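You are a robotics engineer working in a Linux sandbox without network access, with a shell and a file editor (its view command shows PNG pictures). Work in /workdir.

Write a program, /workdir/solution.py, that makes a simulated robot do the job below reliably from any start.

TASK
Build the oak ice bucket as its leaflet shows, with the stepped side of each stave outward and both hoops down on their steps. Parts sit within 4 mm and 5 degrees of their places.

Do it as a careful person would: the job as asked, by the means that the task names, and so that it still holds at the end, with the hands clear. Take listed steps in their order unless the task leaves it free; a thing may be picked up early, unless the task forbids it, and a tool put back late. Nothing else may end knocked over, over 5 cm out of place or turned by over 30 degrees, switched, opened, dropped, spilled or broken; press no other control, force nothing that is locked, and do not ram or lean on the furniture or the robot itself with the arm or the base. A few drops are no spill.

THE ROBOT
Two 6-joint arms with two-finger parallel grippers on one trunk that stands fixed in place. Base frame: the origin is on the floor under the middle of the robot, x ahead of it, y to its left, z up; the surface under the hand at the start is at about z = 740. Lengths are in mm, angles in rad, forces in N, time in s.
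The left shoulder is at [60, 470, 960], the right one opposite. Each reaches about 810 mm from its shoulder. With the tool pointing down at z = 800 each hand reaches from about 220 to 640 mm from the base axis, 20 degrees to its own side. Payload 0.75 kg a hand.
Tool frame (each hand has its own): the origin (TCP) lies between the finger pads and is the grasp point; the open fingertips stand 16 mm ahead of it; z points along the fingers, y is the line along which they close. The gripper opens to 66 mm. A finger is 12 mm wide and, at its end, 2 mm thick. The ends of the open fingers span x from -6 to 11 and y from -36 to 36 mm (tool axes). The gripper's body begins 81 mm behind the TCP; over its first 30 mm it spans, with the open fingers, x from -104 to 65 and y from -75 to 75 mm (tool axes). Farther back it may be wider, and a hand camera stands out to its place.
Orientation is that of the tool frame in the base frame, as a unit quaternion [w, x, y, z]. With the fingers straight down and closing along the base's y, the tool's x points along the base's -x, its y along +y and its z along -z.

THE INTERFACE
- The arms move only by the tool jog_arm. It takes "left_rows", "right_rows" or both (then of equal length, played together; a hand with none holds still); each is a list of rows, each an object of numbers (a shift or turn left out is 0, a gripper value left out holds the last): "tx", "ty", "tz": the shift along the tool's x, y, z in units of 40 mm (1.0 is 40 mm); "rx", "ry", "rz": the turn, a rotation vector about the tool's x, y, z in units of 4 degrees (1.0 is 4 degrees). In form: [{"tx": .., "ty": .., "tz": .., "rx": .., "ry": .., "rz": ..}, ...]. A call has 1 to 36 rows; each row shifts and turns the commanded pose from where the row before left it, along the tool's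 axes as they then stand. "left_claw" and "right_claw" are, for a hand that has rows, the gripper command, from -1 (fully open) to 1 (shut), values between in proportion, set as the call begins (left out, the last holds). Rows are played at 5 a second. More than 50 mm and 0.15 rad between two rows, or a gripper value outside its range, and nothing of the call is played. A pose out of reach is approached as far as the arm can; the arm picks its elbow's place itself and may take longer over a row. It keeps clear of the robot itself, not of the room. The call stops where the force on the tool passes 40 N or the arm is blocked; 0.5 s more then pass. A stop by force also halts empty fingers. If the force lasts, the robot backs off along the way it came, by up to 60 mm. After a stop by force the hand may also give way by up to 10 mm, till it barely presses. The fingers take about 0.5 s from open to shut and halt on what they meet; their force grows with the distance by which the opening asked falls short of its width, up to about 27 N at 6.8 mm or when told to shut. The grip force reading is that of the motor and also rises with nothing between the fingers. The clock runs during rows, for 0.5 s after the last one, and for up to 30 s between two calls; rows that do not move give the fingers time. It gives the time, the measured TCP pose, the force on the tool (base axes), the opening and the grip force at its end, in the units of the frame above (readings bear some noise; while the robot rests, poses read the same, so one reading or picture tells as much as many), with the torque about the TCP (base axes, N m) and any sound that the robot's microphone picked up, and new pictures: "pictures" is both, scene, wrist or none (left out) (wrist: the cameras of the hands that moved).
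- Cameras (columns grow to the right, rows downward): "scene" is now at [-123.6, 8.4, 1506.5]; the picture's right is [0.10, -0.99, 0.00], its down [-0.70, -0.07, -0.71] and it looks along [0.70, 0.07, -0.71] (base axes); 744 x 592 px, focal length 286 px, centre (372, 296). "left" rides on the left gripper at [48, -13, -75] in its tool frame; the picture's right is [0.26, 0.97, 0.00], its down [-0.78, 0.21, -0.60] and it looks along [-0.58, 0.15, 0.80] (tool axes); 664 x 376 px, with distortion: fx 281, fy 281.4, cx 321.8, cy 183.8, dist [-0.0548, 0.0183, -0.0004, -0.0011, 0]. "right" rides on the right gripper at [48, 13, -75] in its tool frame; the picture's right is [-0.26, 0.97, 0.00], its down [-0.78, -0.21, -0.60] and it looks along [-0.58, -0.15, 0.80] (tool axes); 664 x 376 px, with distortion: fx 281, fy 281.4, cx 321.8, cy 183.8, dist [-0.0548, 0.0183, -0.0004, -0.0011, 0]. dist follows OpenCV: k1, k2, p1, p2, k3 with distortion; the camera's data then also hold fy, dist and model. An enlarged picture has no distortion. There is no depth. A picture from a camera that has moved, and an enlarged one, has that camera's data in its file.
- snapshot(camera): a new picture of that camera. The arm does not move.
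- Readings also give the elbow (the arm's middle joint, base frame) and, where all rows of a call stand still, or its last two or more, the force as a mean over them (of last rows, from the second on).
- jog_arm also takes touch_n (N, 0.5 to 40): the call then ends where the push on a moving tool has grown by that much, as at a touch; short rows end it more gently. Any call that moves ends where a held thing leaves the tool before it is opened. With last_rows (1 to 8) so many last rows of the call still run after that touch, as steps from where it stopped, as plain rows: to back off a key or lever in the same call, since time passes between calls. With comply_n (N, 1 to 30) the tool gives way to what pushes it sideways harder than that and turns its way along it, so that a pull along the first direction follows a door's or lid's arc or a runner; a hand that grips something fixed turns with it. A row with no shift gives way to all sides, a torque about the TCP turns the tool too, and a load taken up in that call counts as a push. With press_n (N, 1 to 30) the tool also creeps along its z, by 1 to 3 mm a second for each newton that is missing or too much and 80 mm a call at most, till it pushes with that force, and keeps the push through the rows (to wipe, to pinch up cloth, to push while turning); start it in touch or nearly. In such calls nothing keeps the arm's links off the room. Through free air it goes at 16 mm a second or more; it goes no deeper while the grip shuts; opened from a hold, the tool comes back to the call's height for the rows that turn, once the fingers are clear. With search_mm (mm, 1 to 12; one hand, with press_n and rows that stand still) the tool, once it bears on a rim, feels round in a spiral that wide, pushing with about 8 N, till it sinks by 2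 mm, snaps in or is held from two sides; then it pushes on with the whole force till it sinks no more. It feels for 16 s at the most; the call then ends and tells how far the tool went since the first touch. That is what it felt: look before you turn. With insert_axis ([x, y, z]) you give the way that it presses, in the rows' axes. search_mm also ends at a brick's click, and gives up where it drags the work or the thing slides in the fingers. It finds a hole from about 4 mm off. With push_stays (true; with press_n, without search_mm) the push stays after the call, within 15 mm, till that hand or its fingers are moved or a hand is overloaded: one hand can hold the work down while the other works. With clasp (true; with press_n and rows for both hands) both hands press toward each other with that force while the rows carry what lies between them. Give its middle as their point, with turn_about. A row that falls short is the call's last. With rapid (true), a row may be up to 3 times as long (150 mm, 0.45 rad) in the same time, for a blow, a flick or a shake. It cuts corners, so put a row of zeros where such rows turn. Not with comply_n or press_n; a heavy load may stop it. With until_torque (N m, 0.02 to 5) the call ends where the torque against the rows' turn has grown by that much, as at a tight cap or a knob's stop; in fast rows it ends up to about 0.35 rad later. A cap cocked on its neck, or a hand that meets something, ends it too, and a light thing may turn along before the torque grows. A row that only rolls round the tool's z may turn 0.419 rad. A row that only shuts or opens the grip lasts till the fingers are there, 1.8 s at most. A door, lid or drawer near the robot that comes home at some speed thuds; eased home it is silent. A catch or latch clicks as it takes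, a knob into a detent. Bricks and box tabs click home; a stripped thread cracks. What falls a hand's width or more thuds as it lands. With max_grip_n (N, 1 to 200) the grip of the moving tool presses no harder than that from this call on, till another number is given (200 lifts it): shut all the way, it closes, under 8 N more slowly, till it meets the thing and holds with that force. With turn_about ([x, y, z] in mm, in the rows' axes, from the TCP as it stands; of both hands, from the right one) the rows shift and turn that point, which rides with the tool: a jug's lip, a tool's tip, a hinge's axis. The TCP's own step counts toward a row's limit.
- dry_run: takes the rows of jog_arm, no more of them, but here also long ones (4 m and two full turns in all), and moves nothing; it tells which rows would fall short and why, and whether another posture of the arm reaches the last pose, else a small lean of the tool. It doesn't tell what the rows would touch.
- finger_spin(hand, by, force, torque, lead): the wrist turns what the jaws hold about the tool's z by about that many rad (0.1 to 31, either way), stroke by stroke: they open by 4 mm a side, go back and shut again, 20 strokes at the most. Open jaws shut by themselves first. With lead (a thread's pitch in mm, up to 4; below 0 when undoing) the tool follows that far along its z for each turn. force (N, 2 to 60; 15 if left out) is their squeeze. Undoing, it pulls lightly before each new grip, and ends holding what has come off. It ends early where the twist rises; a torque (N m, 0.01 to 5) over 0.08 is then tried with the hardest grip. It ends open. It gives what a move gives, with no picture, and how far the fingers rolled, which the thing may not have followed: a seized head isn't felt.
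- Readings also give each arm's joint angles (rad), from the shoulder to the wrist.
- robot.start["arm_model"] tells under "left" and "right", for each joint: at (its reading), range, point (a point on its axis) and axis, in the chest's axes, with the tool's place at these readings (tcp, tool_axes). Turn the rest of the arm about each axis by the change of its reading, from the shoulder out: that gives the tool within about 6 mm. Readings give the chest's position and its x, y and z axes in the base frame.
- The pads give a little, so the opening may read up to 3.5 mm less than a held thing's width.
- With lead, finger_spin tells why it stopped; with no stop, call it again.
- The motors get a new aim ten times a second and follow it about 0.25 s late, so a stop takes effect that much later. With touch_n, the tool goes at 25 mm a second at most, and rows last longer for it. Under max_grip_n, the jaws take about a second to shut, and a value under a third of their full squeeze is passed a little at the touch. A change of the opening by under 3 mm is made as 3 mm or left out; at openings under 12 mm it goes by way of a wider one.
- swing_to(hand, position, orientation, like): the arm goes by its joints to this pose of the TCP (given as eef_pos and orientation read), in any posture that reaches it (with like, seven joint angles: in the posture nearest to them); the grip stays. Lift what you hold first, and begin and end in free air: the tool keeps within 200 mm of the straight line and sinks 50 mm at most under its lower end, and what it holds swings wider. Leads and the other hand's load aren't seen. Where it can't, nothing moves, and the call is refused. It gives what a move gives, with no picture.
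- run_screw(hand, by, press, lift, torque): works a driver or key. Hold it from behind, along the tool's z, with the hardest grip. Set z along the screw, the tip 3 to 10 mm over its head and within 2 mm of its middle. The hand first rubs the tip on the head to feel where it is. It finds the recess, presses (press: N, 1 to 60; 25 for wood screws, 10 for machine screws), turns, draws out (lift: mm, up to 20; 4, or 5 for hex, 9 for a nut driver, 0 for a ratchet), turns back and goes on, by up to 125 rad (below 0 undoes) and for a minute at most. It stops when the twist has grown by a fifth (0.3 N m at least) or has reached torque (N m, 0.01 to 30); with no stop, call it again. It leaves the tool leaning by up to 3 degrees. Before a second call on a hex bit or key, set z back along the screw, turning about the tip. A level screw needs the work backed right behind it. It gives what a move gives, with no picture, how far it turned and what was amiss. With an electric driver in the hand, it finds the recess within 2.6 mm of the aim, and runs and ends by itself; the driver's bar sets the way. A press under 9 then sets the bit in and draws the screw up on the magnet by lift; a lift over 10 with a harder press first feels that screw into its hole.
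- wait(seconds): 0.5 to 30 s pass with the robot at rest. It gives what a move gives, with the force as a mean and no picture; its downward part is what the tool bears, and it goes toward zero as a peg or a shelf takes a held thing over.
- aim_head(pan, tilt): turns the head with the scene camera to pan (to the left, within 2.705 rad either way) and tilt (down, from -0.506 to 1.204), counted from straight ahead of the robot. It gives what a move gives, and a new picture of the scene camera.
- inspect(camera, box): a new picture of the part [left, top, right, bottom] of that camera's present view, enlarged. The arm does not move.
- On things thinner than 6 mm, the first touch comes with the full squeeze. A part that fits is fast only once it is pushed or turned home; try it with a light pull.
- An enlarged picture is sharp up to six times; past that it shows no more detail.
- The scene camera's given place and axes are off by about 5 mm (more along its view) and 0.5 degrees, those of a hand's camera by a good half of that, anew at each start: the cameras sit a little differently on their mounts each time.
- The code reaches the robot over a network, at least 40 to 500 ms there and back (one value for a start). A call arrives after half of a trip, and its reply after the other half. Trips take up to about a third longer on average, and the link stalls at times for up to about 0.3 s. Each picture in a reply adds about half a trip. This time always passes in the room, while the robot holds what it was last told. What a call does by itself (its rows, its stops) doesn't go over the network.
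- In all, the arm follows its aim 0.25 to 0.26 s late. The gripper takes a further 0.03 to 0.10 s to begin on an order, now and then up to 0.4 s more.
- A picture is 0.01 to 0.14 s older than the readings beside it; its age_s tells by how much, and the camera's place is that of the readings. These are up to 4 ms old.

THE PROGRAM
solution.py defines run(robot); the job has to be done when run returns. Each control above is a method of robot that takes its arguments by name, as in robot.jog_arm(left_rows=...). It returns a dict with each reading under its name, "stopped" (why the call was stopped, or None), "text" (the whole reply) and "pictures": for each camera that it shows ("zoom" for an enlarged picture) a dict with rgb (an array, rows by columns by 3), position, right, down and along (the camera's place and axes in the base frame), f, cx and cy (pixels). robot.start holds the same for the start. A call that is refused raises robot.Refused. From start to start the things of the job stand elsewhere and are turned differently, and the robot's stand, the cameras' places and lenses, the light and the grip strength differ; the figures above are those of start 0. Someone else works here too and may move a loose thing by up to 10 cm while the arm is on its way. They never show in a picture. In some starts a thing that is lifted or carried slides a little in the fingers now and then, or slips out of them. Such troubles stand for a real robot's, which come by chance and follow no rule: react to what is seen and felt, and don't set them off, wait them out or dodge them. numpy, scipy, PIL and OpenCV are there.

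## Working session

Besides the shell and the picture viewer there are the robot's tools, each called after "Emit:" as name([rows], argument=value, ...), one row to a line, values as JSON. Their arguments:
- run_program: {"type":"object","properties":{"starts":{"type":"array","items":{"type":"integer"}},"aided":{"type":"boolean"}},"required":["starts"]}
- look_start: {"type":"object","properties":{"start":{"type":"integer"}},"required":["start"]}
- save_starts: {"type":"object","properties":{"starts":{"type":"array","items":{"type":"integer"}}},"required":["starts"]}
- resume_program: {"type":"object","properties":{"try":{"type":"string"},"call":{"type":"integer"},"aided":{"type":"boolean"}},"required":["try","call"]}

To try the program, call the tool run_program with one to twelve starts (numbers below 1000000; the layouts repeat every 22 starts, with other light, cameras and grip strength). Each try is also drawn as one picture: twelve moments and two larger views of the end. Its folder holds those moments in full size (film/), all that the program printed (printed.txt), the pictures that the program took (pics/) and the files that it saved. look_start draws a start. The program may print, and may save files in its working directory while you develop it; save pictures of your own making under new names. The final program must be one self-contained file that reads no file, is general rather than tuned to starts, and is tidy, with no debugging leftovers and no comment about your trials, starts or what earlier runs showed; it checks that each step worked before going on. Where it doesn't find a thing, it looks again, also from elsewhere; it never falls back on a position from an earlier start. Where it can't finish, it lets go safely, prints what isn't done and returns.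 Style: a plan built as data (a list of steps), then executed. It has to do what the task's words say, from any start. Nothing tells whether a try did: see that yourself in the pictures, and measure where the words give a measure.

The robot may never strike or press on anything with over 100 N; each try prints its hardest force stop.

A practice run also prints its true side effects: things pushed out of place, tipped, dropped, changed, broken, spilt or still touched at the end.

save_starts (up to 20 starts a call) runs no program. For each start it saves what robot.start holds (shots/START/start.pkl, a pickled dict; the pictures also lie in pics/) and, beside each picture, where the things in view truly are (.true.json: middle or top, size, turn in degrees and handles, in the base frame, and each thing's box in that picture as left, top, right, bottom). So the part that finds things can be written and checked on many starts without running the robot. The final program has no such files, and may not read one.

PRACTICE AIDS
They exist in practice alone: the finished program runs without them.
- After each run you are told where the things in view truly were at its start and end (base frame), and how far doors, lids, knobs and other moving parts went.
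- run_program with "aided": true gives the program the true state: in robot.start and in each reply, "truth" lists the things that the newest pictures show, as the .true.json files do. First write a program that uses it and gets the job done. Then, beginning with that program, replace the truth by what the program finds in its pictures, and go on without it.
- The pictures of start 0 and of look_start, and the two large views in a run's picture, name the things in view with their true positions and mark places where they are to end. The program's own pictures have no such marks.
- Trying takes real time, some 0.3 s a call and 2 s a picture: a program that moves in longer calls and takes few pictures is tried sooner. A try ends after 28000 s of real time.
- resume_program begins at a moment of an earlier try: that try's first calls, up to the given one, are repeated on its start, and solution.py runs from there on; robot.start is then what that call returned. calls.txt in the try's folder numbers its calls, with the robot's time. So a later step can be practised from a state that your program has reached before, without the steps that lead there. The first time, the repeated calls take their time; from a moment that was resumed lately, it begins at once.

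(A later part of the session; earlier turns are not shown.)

```bash
cd /workdir; cat src/p50_grips.py
```

```text
from p45_calibration import *
# ----------------------------------------------------------- choosing grips

RAKE_COST = 9.0
TAKING = 36


@dataclass
class Grip:
    """A tool pose to close the fingers at, and how to come and go; with `pull`, they only rake that way."""
    cost: float
    arm: Arm
    pose: np.ndarray
    opening: float
    width: float = 8.0
    lift: np.ndarray = None
    pull: np.ndarray = None

    def back(self, distance):
        return self.pose @ shift(z=-distance)


@functools.cache
def hand(side, opening):
    return Body(finger_hulls(opening) + body_hulls(side))


def near(cloud, point, radius):
    return cloud[norm(cloud - np.float32(point)) < radius]


def effort(arm, poses):
    """The worst strain at these tool poses; infinite if one is out of reach."""
    found = [arm.easiest(T) for T in poses]
    return np.inf if any(q is None for q in found) else max(map(strain, found))


def face_grip(point, angle, side):
    """Fingers on a stave's faces at this point, from the top turned by `angle` toward x.

    The hand's camera is on that side of the stave's x.
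    """
    return frame(rot_y(angle) @ DOWN @ rot_z(0 if side < 0 else np.pi), point) @ shift(-2, 0, -8)


def top_grip(side, lean):
    return face_grip((0, -0.5, STAVE_HALF - 18), side * lean, side)


# Grips for holding a stave between two hand-overs, the better kinds first: tenon end, flank, top.
PASSING_GRIPS = [[face_grip((0, 2.5, -39), np.pi + angle, side) for angle in (0, 0.6, -0.6) for side in (1, -1)],
                 [face_grip((0, 1, -4), angle, side) for angle in (1.4, -1.4) for side in (1, -1)],
                 [top_grip(side, 0) for side in (1, -1)]]


def pinch_table():
    """Ways to pinch a stave by its sides (axis 0) or its faces (axis 1), cheapest first, as columns."""
    sections = [(0, 0, 0, -55, 17.5), (1, 0, 0, -55, 6.5)]
    for along in (0, -12, 12, -24, 24, -39, 44):
        radius = next(r for r, z in STAVE_PROFILE[1::2] if along < z)
        back = STAVE_BACK * np.cos(STAVE_WEDGE) - SLOT_RING
        edge, crown = radius * np.cos(STAVE_WEDGE) - SLOT_RING, radius - SLOT_RING
        sections += [(0, 0, (back + edge) / 2, along, 2 * radius * np.sin(STAVE_WEDGE)),
                     (1, 0, (back + crown) / 2, along, crown - back)]
    ways = itertools.product((0, 0.22, -0.22, 0.45, -0.45, 0.6, -0.6), (0, 0.45, -0.45),
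                             (0, 0.25, -0.25, 0.5, -0.5, 0.65, -0.65, 0.8, -0.8), (0, np.pi), (10, 6, 3.5, 2, 0.5))
    table = np.array([section + way for section, way in itertools.product(sections, ways)])
    axis, _, _, along, _, roll, yaw, tilt, _, depth = table.T
    cost = (((along + 4) / 35) ** 2 + np.interp(np.abs(roll), (0, 0.45, 0.6), (0, 1.1, 4)) + 7 * np.abs(yaw) + tilt ** 2
            + (1 + 2 * axis) * np.interp(depth, (0.5, 3.5, 10), (1.3, 0.4, 0)))
    return np.c_[cost, table][np.argsort(cost)].T


PINCHES = pinch_table()


def floor_under(S):
    """The table's height by a stave; it is as far off as the stave seems to sink in."""
    return np.clip(STAVE_BODY.height(S), TABLE_Z - 2.5, TABLE_Z)


def stave_holds(arm, S):
    """Tool poses within the arm's reach that pinch a stave at S, as (cost, pose, width)."""
    cost, axis, *centre, width, roll, yaw, tilt, flip, depth = PINCHES
    closing = S[:3, axis.astype(int)]
    slope = np.arcsin(np.clip(closing[2], -1, 1)) + roll
    T = np.tile(np.eye(4), (len(cost), 1, 1))
    T[:, :3, :3] = (Rotation.from_euler("ZXY", np.c_[heading(closing) - np.pi / 2 + yaw, slope, tilt + np.pi])
                    * Rotation.from_rotvec(np.outer(flip, UP))).as_matrix()
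    depth = depth + width / 2 * np.abs(np.sin(roll))
    T[:, :3, 3] = apply(S, np.transpose(centre)) - 2 * T[:, :3, 0] + (depth - 16)[:, None] * T[:, :3, 2]
    fine = ((np.abs(slope) < 0.8) & (hand(arm.side, 36).height(T) > floor_under(S) + 0.3)
            & (norm(T[:, :3, 3] - HAND * T[:, :3, 2] - shoulder(arm.side)) < 598))
    return zip(cost[fine], T[fine], width[fine])


def lift_way(arm, S):
    """Out of the rack's groove for a stave that stands; else up, and a little toward the arm."""
    if S[2, 2] > 0.97:
        return S[:3, 2]
    return unit(UP + 0.2 * unit((shoulder(arm.side) - S[:3, 3]) * [1, 1, 0]))


def pick_grip(arm, S, cloud, wished=(), shunned=(), limit=np.inf):
    """The cheapest grip on the stave at S that has room among the points, or None.

    `wished` are further (cost, pose, width) to choose from; `shunned` are tool poses that failed.
    """
    close, around = near(cloud, S[:3, 3], 110), near(cloud, S[:3, 3], 330)
    around = around[around[:, 2] > S[2, 3] + 15]
    both = np.r_[close, np.float32(apply(S, STAVE_POINTS))]
    lift = lift_way(arm, S)
    covered = 4.0 * (min(STAVE_BODY.gap(shift(*lift * h) @ S, close, 1) for h in (8, 18, 32)) < -1.5)
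    best = None
    for cost, T, width in sorted([*wished, *stave_holds(arm, S)], key=lambda hold: hold[0]):
        cost += covered
        if cost >= limit:
            break
        cost += effort(arm, [T])
        cost += sum(2.0 for P in shunned if norm(T[:3, 3] - P[:3, 3]) < 25 and abs(T[:3, 1] @ P[:3, 1]) > 0.9)
        if cost >= limit or hand(arm.side, round(width)).gap(T, close, 1) < -0.5:
            continue
        cost += 0.5 * effort(arm, [T @ shift(z=-60), shift(*lift * 35) @ T])
        for spare in (16, 9) if width > 20 else (28, 14):
            body = hand(arm.side, round(width + spare))
            if cost >= limit or body.height(T) < floor_under(S) or body.gap(T, both, 1) < -0.3:
                continue
            fingers = min(body.gap(T @ shift(z=-back), both, 6) for back in (3, 12, 25))
            rest = min(body.gap(T @ shift(z=-back), around, 12) for back in (0, 30, 60))
            total = cost + 0.12 * (6 - fingers) ** 2 + 0.01 * (12 - rest) ** 2
            if min(fingers, rest) > 0.3 and total < limit:
                best, limit = Grip(total, arm, T, round(width + spare), width, lift), total
    return best


def fingertips_at(point, tilt, flip, depth=0.0):
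    """The tool pose whose fingers close along y and end this far past the point."""
    return frame(rot_y(tilt) @ DOWN @ rot_z(flip), point) @ shift(-2, 0, depth - 16)


def rake_poses(S, way, opening):
    """Tool poses with the fingertips behind a lying stave that is to go this way, as (cost, pose), cheapest first."""
    points = apply(S, STAVE_POINTS)
    foot = frame(rot_z(heading(way)), (*S[:2, 3], points[:, 2].min()))
    behind = apply(inv(foot), points)[:, 0].min()
    options = itertools.product((0, 15, -15, 30, -30) if opening > 20 else (0,), (8, 14, 22), (2, 4.5),
                                np.arange(-4, 5) * 0.2, (0, 0.2, -0.2, 0.45, -0.45), (0, np.pi))
    return sorted(((abs(offset) / 20 + gap / 20 + height / 5 + tilt ** 2 + abs(roll) * opening / 6,
                    foot @ frame(rot_x(roll), (behind - gap, offset, height + abs(roll) * opening / 2 + 3 * abs(tilt)))
                    @ fingertips_at((0, 0, 0), tilt, flip)) for offset, gap, height, tilt, roll, flip in options),
                  key=lambda option: option[0])


def pick_rake(arms, S, cloud, shunned=(), limit=np.inf):
    """The cheapest way to rake a lying stave to where it can be gripped, or None."""
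    cloud, best = near(cloud, S[:3, 3], 450), None
    both = np.r_[cloud, np.float32(apply(S, STAVE_POINTS))]
    along = unit(S[:3, 2] * [1, 1, 0])
    for sense, (way, opening) in itertools.product((1, -1), ((along, 10), (np.cross(UP, along), 40))):
        way, ends = sense * way, []
        for distance in range(10, 181, 10):
            there = shift(*way * distance) @ S
            if STAVE_BODY.gap(shift(z=2) @ there, cloud, 1) < -2.5 or there[0, 3] < 300:
                break
            if distance % 30 == 0:
                ends += [(grip.cost + distance / 60, distance) for arm in arms
                         if (grip := pick_grip(arm, there, cloud, limit=7))]
        if not ends:
            continue
        gripping, distance = min(ends)
        pull = way * (distance + 14)
        for arm, (cost, T) in itertools.product(arms, rake_poses(S, way, opening)):
            body, ahead = hand(arm.side, opening), [shift(*pull * share) @ T for share in np.linspace(0, 1, 8)]
            cost += RAKE_COST + gripping / 2 + 2 * sum(alike(T, P, 15, 0.3) for P in shunned)
            if cost < limit and body.height(T) > TABLE_Z:
                cost += effort(arm, [T, T @ shift(z=-60), ahead[-1]])
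                if (cost < limit and min(body.gap(T @ shift(z=-back), both, 3) for back in (0, 12, 30, 60)) > 1
                        and min(body.gap(P, cloud, 3) for P in ahead) > 0.5):
                    best, limit = Grip(cost, arm, T, opening, pull=pull), cost
    return best


def free_sides(slot, filled):
    """The sides of a slot, as signs of a stave's x, where no stave stands yet."""
    return [side for side in (1, -1) if (slot - side) % SLOTS not in filled]


def slot_entry(home, free):
    """Where a stave waits before it goes to its seat: over it, and clear of its neighbours."""
    return home @ shift(8 * sum(free), 0 if len(free) == 2 else 22, 45)


def seating_cost(arm, bottom, slot, filled, G):
    """How hard it is to seat a stave that the arm holds by the grip G."""
    home, free = seat(bottom, slot), free_sides(slot, filled)
    lean = np.arccos(np.clip(-G[2, 2], -1, 1))
    camera = apply(G, arm.mount[:3, 3])
    if abs(G[1, 1]) < 0.97 or lean > 0.85 or apply(G, [0, 0, 8])[2] < 25 or abs(camera[0]) < 35:
        return np.inf
    spare = shift(*12 * unit((home[:3, 3] - shoulder(arm.side)) * [1, 1, 0]))
    cost = effort(arm, [P @ G for P in (shift(z=-6) @ home, spare @ shift(z=40) @ home, slot_entry(home, free))])
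    cost += (lean / 0.5) ** 2
    cost += 3 * (camera[0] * free[0] < 0) if len(free) == 1 else 0
    cost += 0 if free else 2 * (1 + home[0, 1])
    if cost < np.inf and len(free) < 2:
        beside = [apply(inv(home) @ seat(bottom, slot - side), STAVE_POINTS) for side in (1, -1) if side not in free]
        if hand(arm.side, 20).gap(G, np.float32(np.concatenate(beside)), 2) < 1:
            return np.inf
    return cost


class SlotOrder:
    """The ways to fill the bottom's slots, each next to the last, and what they cost."""

    def __init__(self, arms, bottom):
        self.arms, self.bottom = arms, bottom
        self.grips = functools.cache(self._grips)
        self.remaining = functools.cache(self._remaining)

    @staticmethod
    def of(rig, bench):
        """The bench's order of slots, worked out anew if the bucket has moved."""
        if bench.order is None or not alike(bench.order.bottom, bench.bottom, 5, 0.05):
            bench.order = SlotOrder(list(rig.arms.values()), bench.bottom)
        return bench.order

    @staticmethod
    def next_slots(filled):
        return [slot for slot in range(SLOTS)
                if slot not in filled and (not filled or len(free_sides(slot, filled)) < 2)]

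    def _grips(self, slot, free):
        beside = {(slot - side) % SLOTS for side in (1, -1) if side not in free}
        grips = itertools.product(self.arms, free or (1, -1), (0, 0.15, 0.3, 0.45, 0.6, 0.75))
        costs = [(seating_cost(arm, self.bottom, slot, beside, top_grip(side, lean)), arm, top_grip(side, lean))
                 for arm, side, lean in grips]
        return [entry for entry in costs if entry[0] < np.inf]

    def options(self, filled):
        """Each way to seat the next stave, as (cost with all that follows, arm, slot, grip)."""
        return [(cost + self.remaining(filled | {slot}), arm, slot, G) for slot in self.next_slots(filled)
                for cost, arm, G in self.grips(slot, tuple(free_sides(slot, filled)))]

    def _remaining(self, filled):
        if len(filled) == SLOTS:
            return 0.0
        return min([1e3 + self.remaining(filled | {self.next_slots(filled)[0]})]
                   + [cost + 0.8 * (arm.name == "left") for cost, arm, *_ in self.options(filled)])


def fits_beside(giver, taker, G, room=4):
    """Whether the taker can come to the grip G on the giver's stave, and the giver leave again."""
    T = giver.held @ G
    theirs = surface(finger_hulls(giver.width + 16) + finger_hulls(giver.width) + body_hulls(giver.side), 8)
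    ways = [T @ shift(z=-back) for back in (0, 20, 50)] + [shift(z=back) @ T for back in (20, 50)]
    return min(hand(taker.side, TAKING).gap(P, theirs, 10) for P in ways) > room


TURNS = Rotation.random(700, random_state=0).as_matrix()


def meetings(giver, taker, grips, spots, onward):
    """Postures of both arms for handing a stave over, as (cost, giver's, taker's, grip), cheapest first.

    Spots are (cost, point); `onward` is where the taker goes next.
    """
    found = []
    for G, (extra, spot) in itertools.product(grips, spots):
        poses = np.tile(shift(*spot), (len(TURNS), 1, 1))
        poses[:, :3, :3] = TURNS
        tools = {giver: poses @ inv(giver.held), taker: poses @ G}
        likely = np.ones(len(TURNS), bool)
        for arm, T in tools.items():
            wrists = T[:, :3, 3] - HAND * T[:, :3, 2]
            likely &= (norm(wrists - shoulder(arm.side)) < 590) & (wrists[:, 2] > 930) & (wrists[:, 1] * arm.side > -30)
        found += [(extra, tools[giver][n], tools[taker][n], G) for n in np.nonzero(likely)[0]]
    costed = []
    for n in SHUFFLER.permutation(len(found))[:1500]:
        extra, giving, taking, G = found[n]
        p, q = giver.easiest(giving), taker.easiest(taking)
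        if p is not None and q is not None:
            travel = np.abs(p - giver.goal).max() + np.abs(q - onward).max() + SHUFFLER.random()
            costed.append((extra + 2 * (strain(p) + strain(q)) + 0.4 * travel, p, q, G))
    return sorted(costed, key=lambda entry: entry[0])
```

```bash
cd /workdir; cat src/p60_staves.py
```

```text
from p55_bench import *
# ---------------------------------------------------------- handling staves

STAND_OFF = 55.0
HANDOVER_COST = 2.5
SLIGHT = (2, 2, 2, 0.012, 0.012, 0.012)
SLIDES = np.array([about(8 * UP, rot_y(turn) @ rot_x(roll)) @ shift(x, 0, z) for roll, turn, x, z in itertools.product(
    (-0.3, -0.15, 0, 0.15, 0.3), np.arange(-1.56, 1.6, 0.06), (-12, -4, 4, 12), (-6, 0, 6))])


def stave_corners(S):
    return apply(S, corners((-24, 24), (-12, 16), (-68, 68)))


def shortfall(arm, T):
    return norm(arm.pose[:3, 3] - T[:3, 3])


def carrier(rig):
    return next((arm for arm in rig.arms.values() if arm.load), None)


def reach(rig, arm, T, deeper=0.0):
    """Brings the open fingers in to a grip, aiming this much deeper; tells whether they got there."""
    aim, back = T @ shift(z=deeper), -T[:3, 2]
    stopped = rig.approach(arm, aim, back)
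    if not stopped and 2.5 < shortfall(arm, aim) < 9:
        stopped = rig.approach(arm, aim, back, (0,))
    return not stopped and shortfall(arm, T) < 5


def let_go(rig, arm, opening, way):
    """Opens the hand and draws it away."""
    arm.load = None
    rig.grip(arm, opening)
    rig.back_off(arm, way)


def measure_load(rig, arm, *cameras):
    """Looks how the thing lies in the fingers, with the hand's camera, the head's and these."""
    shape, guess = arm.load, arm.pose @ arm.held
    outline = np.concatenate(shape.placed(guess))
    views = [rig.look(name, outline + margin * (outline - outline.mean(0)))
             for name, margin in ((arm.name, 0.15), ("scene", 0.8), *((name, 0.4) for name in cameras))]
    starts = turned_about(guess) if shape is STAVE else [guess]
    poses = np.r_[[fit(views, shape, T, [2, 2, 2, 0.06, 0.06, 0.06], 30 if T is starts[0] else 8)[0] for T in starts],
                  [fit([view], shape, guess, [2, 2, 2, 0.06, 0.06, 0.06], 16)[0] for view in views],
                  shortlist(views, shape, arm.pose @ SLIDES @ arm.held)]
    # Each camera may be slightly off, and small slides are likelier than large ones.
    fits = [refine(views[:1], shape, poses, freedom=SLIGHT)]
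    fits += [refine([view], shape, poses, (4, 3) + FINE, (6, 6, 6, 0.015, 0.015, 0.015)) for view in views[1:]]
    scores = sum(score([view], shape, fitted) for view, fitted in zip(views, fits))
    best = np.argmax(scores * [1 - 0.08 * norm(difference(guess, T)[3:]) for T in poses])
    if scores[best] < 60 or max(support([view], shape, fitted[best]) for view, fitted in zip(views, fits)) < 0.35:
        raise Trouble(f"the cameras do not show what the {arm.name} hand should hold")
    arm.held = arm.mount @ inv(views[0].pose) @ fits[0][best]


def show_stave(rig, bench, arm):
    """Holds the stave up broadside to the head's camera."""
    spot = np.array([380, 260 * arm.side, 1020])
    sight, options = unit(spot - rig.camera("scene").pose[:3, 3]), []
    for R in TURNS:
        T = frame(R, spot) @ inv(arm.held)
        q = arm.easiest(T)
        if q is not None and hand(arm.side, 36).height(T) > CLEAR_Z:
            facing = 3 * abs(sight @ R[:, 2]) - abs(sight @ R[:, 1]) + 3 * max(0, sight @ T[:3, 2])
            options.append((strain(q) + facing + SHUFFLER.random(), q))
    if options:
        rig.travel(arm, min(options, key=lambda option: option[0])[1], bench.cloud(), TABLE_Z + 40)


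def choose_grip(rig, bench, S, limit, wished=()):
    """The best grip of either arm on a loose stave, or else a rake; one that stands is taken as it is to be seated."""
    best, cloud, arms, standing = None, bench.cloud(S), list(rig.arms.values()), S[2, 2] > 0.97
    for arm in arms:
        holds = [(-1.0, grip.pose, grip.width) for grip in wished if grip.arm is arm and grip.pull is None]
        if standing:
            options = SlotOrder.of(rig, bench).options(bench.filled)
            least = min([cost for cost, *_ in options], default=0)
            holds += [(cost - least - HANDOVER_COST, S @ G, 8) for cost, owner, _, G in options if owner is arm]
        grip = pick_grip(arm, S, cloud, holds, bench.failed_grips, limit)
        if grip:
            best, limit = grip, grip.cost
    if limit > RAKE_COST and abs(S[2, 2]) < 0.5:
        return pick_rake(arms, S, cloud, bench.failed_grips, limit) or best
    return best


def shelter(bench, S):
    """How much the bucket, once it is tall, will be in the way of taking a stave from here."""
    x, y, _ = S[:3, 3] - bench.bottom[:3, 3]
    return max(0, 190 - np.hypot(x - np.clip(x, 0, 150), y)) / 12


def urgency(bench, S):
    """Staves that lie high go first, and those beside or behind the bucket before it grows tall."""
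    return (S[2, 3] - TABLE_Z) / 25 + shelter(bench, S)


def choose_stave(rig, bench):
    """The loose stave that is surest, most urgent and easiest to take, and its grip."""
    best, least = None, 20.0
    ranked = [(bench.doubt(S, points) - urgency(bench, S) * (points > 200), S) for S, points in bench.staves]
    for extra, S in sorted(ranked, key=lambda entry: entry[0]):
        grip = choose_grip(rig, bench, S, min(least - extra, 20))
        if grip:
            best, least = (S, grip), grip.cost + extra
    if best is None:
        bench.misses += [S[:3, 3] for S, _ in bench.staves]
        raise Trouble("no stave is found that can be gripped")
    return best


def close_in(rig, bench, S, grip):
    """Goes to a loose stave and makes sure of it from close by; gives its pose and the grip as they are then."""
    for _ in range(4):
        arm = grip.arm
        rest(rig, bench, rig.other(arm))
        rig.travel(arm, arm.solve(grip.back(STAND_OFF), arm.easiest(grip.pose)), bench.cloud(), opening=grip.opening)
        bench.forget(S)
        view = rig.look(arm.name, np.r_[drum(S[:3, 3], 70, S[2, 3] - 30, S[2, 3] + 30), stave_corners(S)])
        view = view.behind([hull for P, _ in bench.staves if norm((P - S)[:3, 3]) < 150 for hull in STAVE.placed(P)])
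        seen = polish([view], fit([view], STAVE, S, [3, 3, 3, 0.04, 0.04, 0.04])[0])
        if support([view], STAVE, seen) < 0.45 or score([view], STAVE, seen[None])[0] < 85:
            bench.misses.append(S[:3, 3])
            raise Trouble("a stave is not where it was seen")
        bench.staves.append((seen, 330))
        motion = min((P @ inv(S) for P in turned_about(seen)), key=lambda M: norm(rotvec(M[:3, :3])))
        grip = replace(grip, pose=motion @ grip.pose)
        if alike(S, seen, 4, 0.06) and effort(arm, [grip.pose]) < np.inf:
            return seen, grip
        S, grip = seen, choose_grip(rig, bench, seen, 24, [grip])
        if grip is None:
            bench.misses.append(S[:3, 3])
            raise Trouble("there is no room to grip a stave")
        if grip.arm is arm and alike(grip.back(STAND_OFF), arm.pose, 25, 0.3):
            return S, grip
    bench.misses.append(S[:3, 3])
    raise Trouble("no grip on a stave could be settled")


def rake(rig, bench, S, grip):
    """Draws a stave along with the fingertips that stand behind it."""
    arm, distance = grip.arm, norm(grip.pull)
    rig.approach(arm, shift(*grip.pull) @ grip.pose, -grip.pull / distance,
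                 np.linspace(distance, 0, int(distance / 15) + 2)[1:])
    bench.forget(S)
    bench.staves.append((shift(*grip.pull * (1 - 14 / distance)) @ S, 330))
    rig.back_off(arm, -grip.pose[:3, 2] * STAND_OFF)


def squared(held):
    """A stave's pose in the tool frame once the closing fingers have turned it square to their pads."""
    across = held[:3, np.abs(held[1, :2]).argmax()]
    return about(8 * UP, rot(np.cross(across, [0, np.sign(across[1]), 0]))) @ held


def take_stave(rig, bench, S, grip):
    """Grips a loose stave and lifts it, or rakes it to where it can be gripped."""
    S, grip = close_in(rig, bench, S, grip)
    arm = grip.arm
    bench.failed_grips.append(grip.pose)  # till the stave is safely up
    if abs(arm.width - grip.opening) > 3:
        rig.grip(arm, grip.opening)
    if reach(rig, arm, grip.pose, 1.8):
        if grip.pull is not None:
            rake(rig, bench, S, grip)
            return
        rig.grip(arm, 0)
        if abs(arm.width - grip.width) < 7 and arm.width > 2.5:
            arm.load, arm.held = STAVE, squared(inv(arm.pose) @ S)
    if not arm.load:
        let_go(rig, arm, grip.opening, -grip.pose[:3, 2] * STAND_OFF)
        raise Trouble("the fingers did not get hold of a stave")
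    bench.vacated.append(apply(S, STAVE_BODY.vertices))
    arm.goal = arm.joints
    rig.straight(arm, shift(*grip.lift * 22) @ arm.pose, 3, settle=0)
    rig.back_off(arm, grip.lift * 45)
    bench.forget(S)
    measure_load(rig, arm)
    bench.failed_grips.pop()


def meeting_spots(bench):
    """Places in the air for handing over, best over the bare table."""
    hollow = [bench.bottom] + [T for name, T in bench.rounds.items() if name == LINER.name]
    grid = itertools.product(np.array([20, 90]) + max(bench.front, 370), (-80, 10, 100, 190), (950, 1010))
    return [(sum(max(0, 120 - norm(T[:2, 3] - spot[:2])) for T in hollow) / 60, spot) for spot in grid]


def offered(rig, giver):
    """The pose of the giver's stave as the other hand's camera sees it; None if it is not as it should be."""
    guess = giver.pose @ giver.held
    view = rig.look(rig.other(giver).name, stave_corners(guess))
    S, _ = fit([view], STAVE, guess, [3, 3, 3, 0.03, 0.03, 0.03], 30, freedom=(5, 5, 5, 0.03, 0.03, 0.03))
    return S if support([view], STAVE, S) > 0.4 and alike(S, guess, 9, 0.1) else None


def hand_over(rig, bench, giver, grips, onward):
    """Passes the stave to the other hand, which takes it by one of these grips."""
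    taker, cloud = rig.other(giver), bench.cloud()
    bodies = Body(giver.hulls()), hand(taker.side, TAKING)
    for _, p, q, G in meetings(giver, taker, grips, meeting_spots(bench), onward)[:150]:
        giving, taking = forward(giver.side, p), forward(taker.side, q)
        leaving = giver.line(p, giving @ shift(z=-STAND_OFF))
        coming = taker.line(q, taking @ shift(z=-STAND_OFF))
        if leaving and coming and min(body.gap(T @ shift(z=-back), cloud) for back in (0, STAND_OFF)
                                      for body, T in zip(bodies, (giving, taking))) > 25:
            break
    else:
        raise Trouble("the hands find no place to meet")
    rig.travel(giver, p, cloud, TABLE_Z + 40)
    rig.travel(taker, coming[-1], cloud, TABLE_Z + 40, opening=TAKING)
    S = offered(rig, giver)
    if S is None:
        measure_load(rig, giver, taker.name)
        S = offered(rig, giver)
    if S is None or not alike(S @ G, taking, 30, 0.35) or not fits_beside(giver, taker, G, room=0):
        raise Trouble("the stave has slid in the fingers")
    T = S @ G
    if reach(rig, taker, T):
        giver.load = None
        rig.grip(taker, 0)
        if 3 < taker.width < 15:
            taker.load, taker.held = STAVE, inv(taker.pose) @ S
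        elif giver.width > 2.5:
            giver.load = STAVE
    if not taker.load:
        let_go(rig, taker, TAKING, -T[:3, 2] * STAND_OFF)
        raise Trouble("the other hand did not get hold of the stave")
    let_go(rig, giver, giver.width + 18, -giver.pose[:3, 2] * STAND_OFF)
    rest(rig, bench, giver)
    measure_load(rig, taker)


def regrip(rig, bench):
    """Passes the stave between the hands till one holds it fit for a slot; gives that hand and the slot."""
    order = SlotOrder.of(rig, bench)
    for _ in range(6):
        arm = carrier(rig)
        other, G = rig.other(arm), inv(arm.held)
        direct, slot = min((seating_cost(arm, bench.bottom, slot, bench.filled, G)
                            + order.remaining(bench.filled | {slot}), slot) for slot in order.next_slots(bench.filled))
        options = sorted(order.options(bench.filled), key=lambda option: option[0])
        if not options:
            raise Trouble("no slot is within reach")
        passed = next((option for option in options if option[1] is other and fits_beside(arm, other, option[3])), None)
        twice = options[0][0] + 2 * HANDOVER_COST
        if direct <= min(twice, passed[0] + HANDOVER_COST if passed else np.inf):
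            return arm, slot
        if passed and passed[0] + HANDOVER_COST <= twice:
            _, _, slot, G = passed
            hand_over(rig, bench, arm, [G], other.easiest(seat(bench.bottom, slot) @ G))
        else:
            kinds = ([G for G in kind if fits_beside(arm, other, G)] for kind in PASSING_GRIPS)
            hand_over(rig, bench, arm, next(filter(None, kinds), []), other.goal)
    raise Trouble("the stave could not be brought into a fit grip")


# ------------------------------------------------- lining up with the bucket

@dataclass
class Entry:
    """How a held part goes in: from `aim`, where its point `tip` is `hover` over the rim, to `depth` below that.

    The tip has to be within `tolerance` of its line; `away` points away from the part's neighbours;
    `push` leads on past the depth, to press the part home.
    """
    name: str
    aim: np.ndarray
    tip: np.ndarray
    hover: float
    depth: float
    tolerance: tuple
    cameras: tuple
    away: tuple = (0, 0, 0)
    push: tuple = (0, 0, 0)


def load_at_bucket(rig, bench, arm, cameras):
    """The pose of what the hand holds, measured against the bucket; None if it does not show as it should."""
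    outline = np.concatenate(arm.load.placed(arm.pose @ arm.held))
    views, tool = aligned_views(rig, bench, arm, outline, cameras)
    views = bench.besides_bucket(views)
    P, _ = fit(views, arm.load, tool @ arm.held, [1, 1, 1, 0.012, 0.012, 0.012], 12, 1, (3, 3, 3, 0.04, 0.04, 0.04))
    if support(views, arm.load, P) < 0.33:
        return None
    arm.held = inv(tool) @ P
    return P


def posture_at_bucket(arm, T):
    q = arm.solve(T, arm.joints)
    if q is None:
        raise Trouble("the place is out of the arm's reach")
    return q


def run_up(arm, T, away):
    """The joint angles to add for a start over the pose T, and toward `away` as far as no joint has to turn back."""
    q, over, beside = (posture_at_bucket(arm, shift(*way) @ T) for way in (0 * UP, 14 * UP, 14 * UP + 3 * away))
    rise, aside = over - q, beside - over
    against = (rise * aside < 0) & (np.abs(rise) > 0.005)
    start = rise + aside * np.min(-0.6 * rise[against] / aside[against], initial=1)
    start[1] = min(start[1], -0.002)
    return start + 2.3 * arm.lag * np.sign(start)


def line_up(rig, bench, arm, entry):
    """Brings the load to the entry's aim; gives how much too high its tip is then.

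    The joints stick, so each try comes down the same way, shifted by the last miss.
    """
    aim, away = entry.aim, np.array(entry.away)
    order = arm.solve(arm.command, arm.reading) if postures(arm.side, arm.command) else arm.reading
    goal, gain = shift(*1.5 * away + 3 * UP) @ aim, 1.0
    for attempt in range(15):
        P = load_at_bucket(rig, bench, arm, entry.cameras)
        if P is None:
            raise Trouble(f"the {entry.name} has slid in the fingers")
        if attempt:
            miss = (apply(P, entry.tip) - apply(aim, entry.tip)) @ aim[:3, :3]
            turn = norm(difference(aim, P)[3:] * [1, 1, arm.load is STAVE])
            ease = 1 + max(0, attempt - 2) / 6
            if (np.abs(miss[:2]) < np.multiply(entry.tolerance, ease)).all() and miss[2] < 3 and turn < 0.024 * ease:
                return miss[2]
            goal, gain = aim, 0.9 if norm(miss * [1, 1, 0.5]) > 1.6 else 0.55
        T = goal @ inv(P) @ arm.pose
        if not attempt:
            start = run_up(arm, T, away)
        order = order + gain * (posture_at_bucket(arm, T) - arm.joints)
        if any(rig.swing(arm, forward(arm.side, angles), angles) for angles in (order + start, order)):
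            raise Trouble("something is in the way at the bucket")
    raise Trouble(f"the {entry.name} could not be lined up with its place")


def lower_in(rig, arm, height, entry):
    """Lowers the load onto a rim this far below and wriggles it if it stays there; gives how far it has sunk."""
    rim = arm.pose[2, 3] - height
    low = shift(z=-height - 7) @ arm.command
    rig.send({arm: between(arm.command, low, 1.5)})
    for radius in (2, 3.5, 5):
        if rim - arm.pose[2, 3] < 3:
            rig.send({arm: [shift(*point) @ low for point in ring(radius, -radius / 2, 10)] + [low]})
    if rim - arm.pose[2, 3] >= 3:
        home = shift(*entry.push - max(0, entry.depth - 7) * UP) @ low
        rig.send({arm: between(low, home, 2 + entry.depth / 40)})
    return rim - arm.pose[2, 3]


def insert(rig, bench, arm, entry):
    """Lines the load up and lowers it in; gives how far it has sunk. After a miss it aims a little the other way."""
    rim, lead = apply(entry.aim, entry.tip) - entry.hover * UP, np.zeros(3)
    for _ in range(4):
        height = entry.hover + line_up(rig, bench, arm, replace(entry, aim=shift(*lead) @ entry.aim))
        hover, over = arm.command, shift(z=22) @ arm.command
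        sunk = lower_in(rig, arm, height, entry)
        P = load_at_bucket(rig, bench, arm, entry.cameras)
        if P is not None:
            miss = apply(P, entry.tip) - rim
            sunk, lead = -miss[2], lead - 0.6 * unit(miss * [1, 1, 0])
        if sunk > max(0.55 * entry.depth, 3):
            return sunk
        rig.send({arm: between(arm.command, over, 3) + between(over, hover, 4)})
    raise Trouble(f"the {entry.name} did not go into its place")


# ----------------------------------------------------------- seating staves

TIP = np.array([0, 0, -STAVE_HALF])
TENON_LENGTH = STAVE_HALF + SHOULDER
HOVER = 3.5


def stands_in(rig, bench, arm, slot):
    """How far over its seat a stave stands in this slot."""
    home = seat(bench.bottom, slot)
    views = bench.besides_bucket(aligned_views(rig, bench, arm, stave_corners(home))[0])
    poses = refine(views, STAVE, np.array([shift(z=up) @ home for up in range(0, 15, 2)]),
                   freedom=(1, 1, 3, 0.02, 0.02, 0.02))
    S = poses[score(views, STAVE, poses).argmax()]
    if support(views, STAVE, S) < 0.3 or norm(apply(S, TIP)[:2] - home[:2, 3]) > 3:
        raise Trouble("the stave did not stay in its slot")
    return S[2, 3] - home[2, 3]


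def seat_stave(rig, bench, arm, slot):
    """Puts the held stave's tenon into the slot, lets go and looks that it stands."""
    home, free = seat(bench.bottom, slot), free_sides(slot, bench.filled)
    away = home[:3, :3] @ {0: [0, 2, 0], 1: [sum(free), 0.3, 0], 2: [0, 0, 0]}[len(free)]
    aim = shift(z=TENON_LENGTH + HOVER) @ about(apply(home, TIP), rot(0.013 * np.cross(UP, away))) @ home
    waiting = arm.solve(slot_entry(home, free) @ inv(arm.held), arm.easiest(home @ inv(arm.held)))
    rig.travel(arm, waiting, bench.cloud(), TABLE_Z + 30)
    push = -2.5 * home[:3, 1] - 5 * UP
    insert(rig, bench, arm, Entry("stave", aim, TIP, HOVER, TENON_LENGTH, (0.55, 0.45), ("scene",), away, push))
    rig.send({arm: between(arm.command, shift(z=3) @ arm.command, 2)}, settle=0)
    let_go(rig, arm, 22, unit(UP - arm.pose[:3, 2]) * 50)
    for _ in range(3):
        height = stands_in(rig, bench, arm, slot)
        if height < 2:
            break
        rig.grip(arm, 0)
        rig.approach(arm, frame(arm.pose[:3, :3], apply(home, (0, -1.5, STAVE_HALF - 10))) @ shift(-2, 0, -16),
                     UP, (height + 25, height + 14, 0))
        rig.back_off(arm, 45 * UP)
    bench.filled |= {slot}
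    rest(rig, bench, arm)


def add_stave(rig, bench, number):
    """Fetches a stave and stands it in the next slot, so that this many stand."""
    if len(bench.filled) >= number:
        return
    for _ in range(3):
        if not carrier(rig):
            survey(rig, bench)
            take_stave(rig, bench, *choose_stave(rig, bench))
    if not carrier(rig):
        raise Trouble("raking has not brought a stave within reach")
    arm, slot = regrip(rig, bench)
    rest(rig, bench, rig.other(arm))
    seat_stave(rig, bench, arm, slot)
    find_bucket(rig, bench)
```

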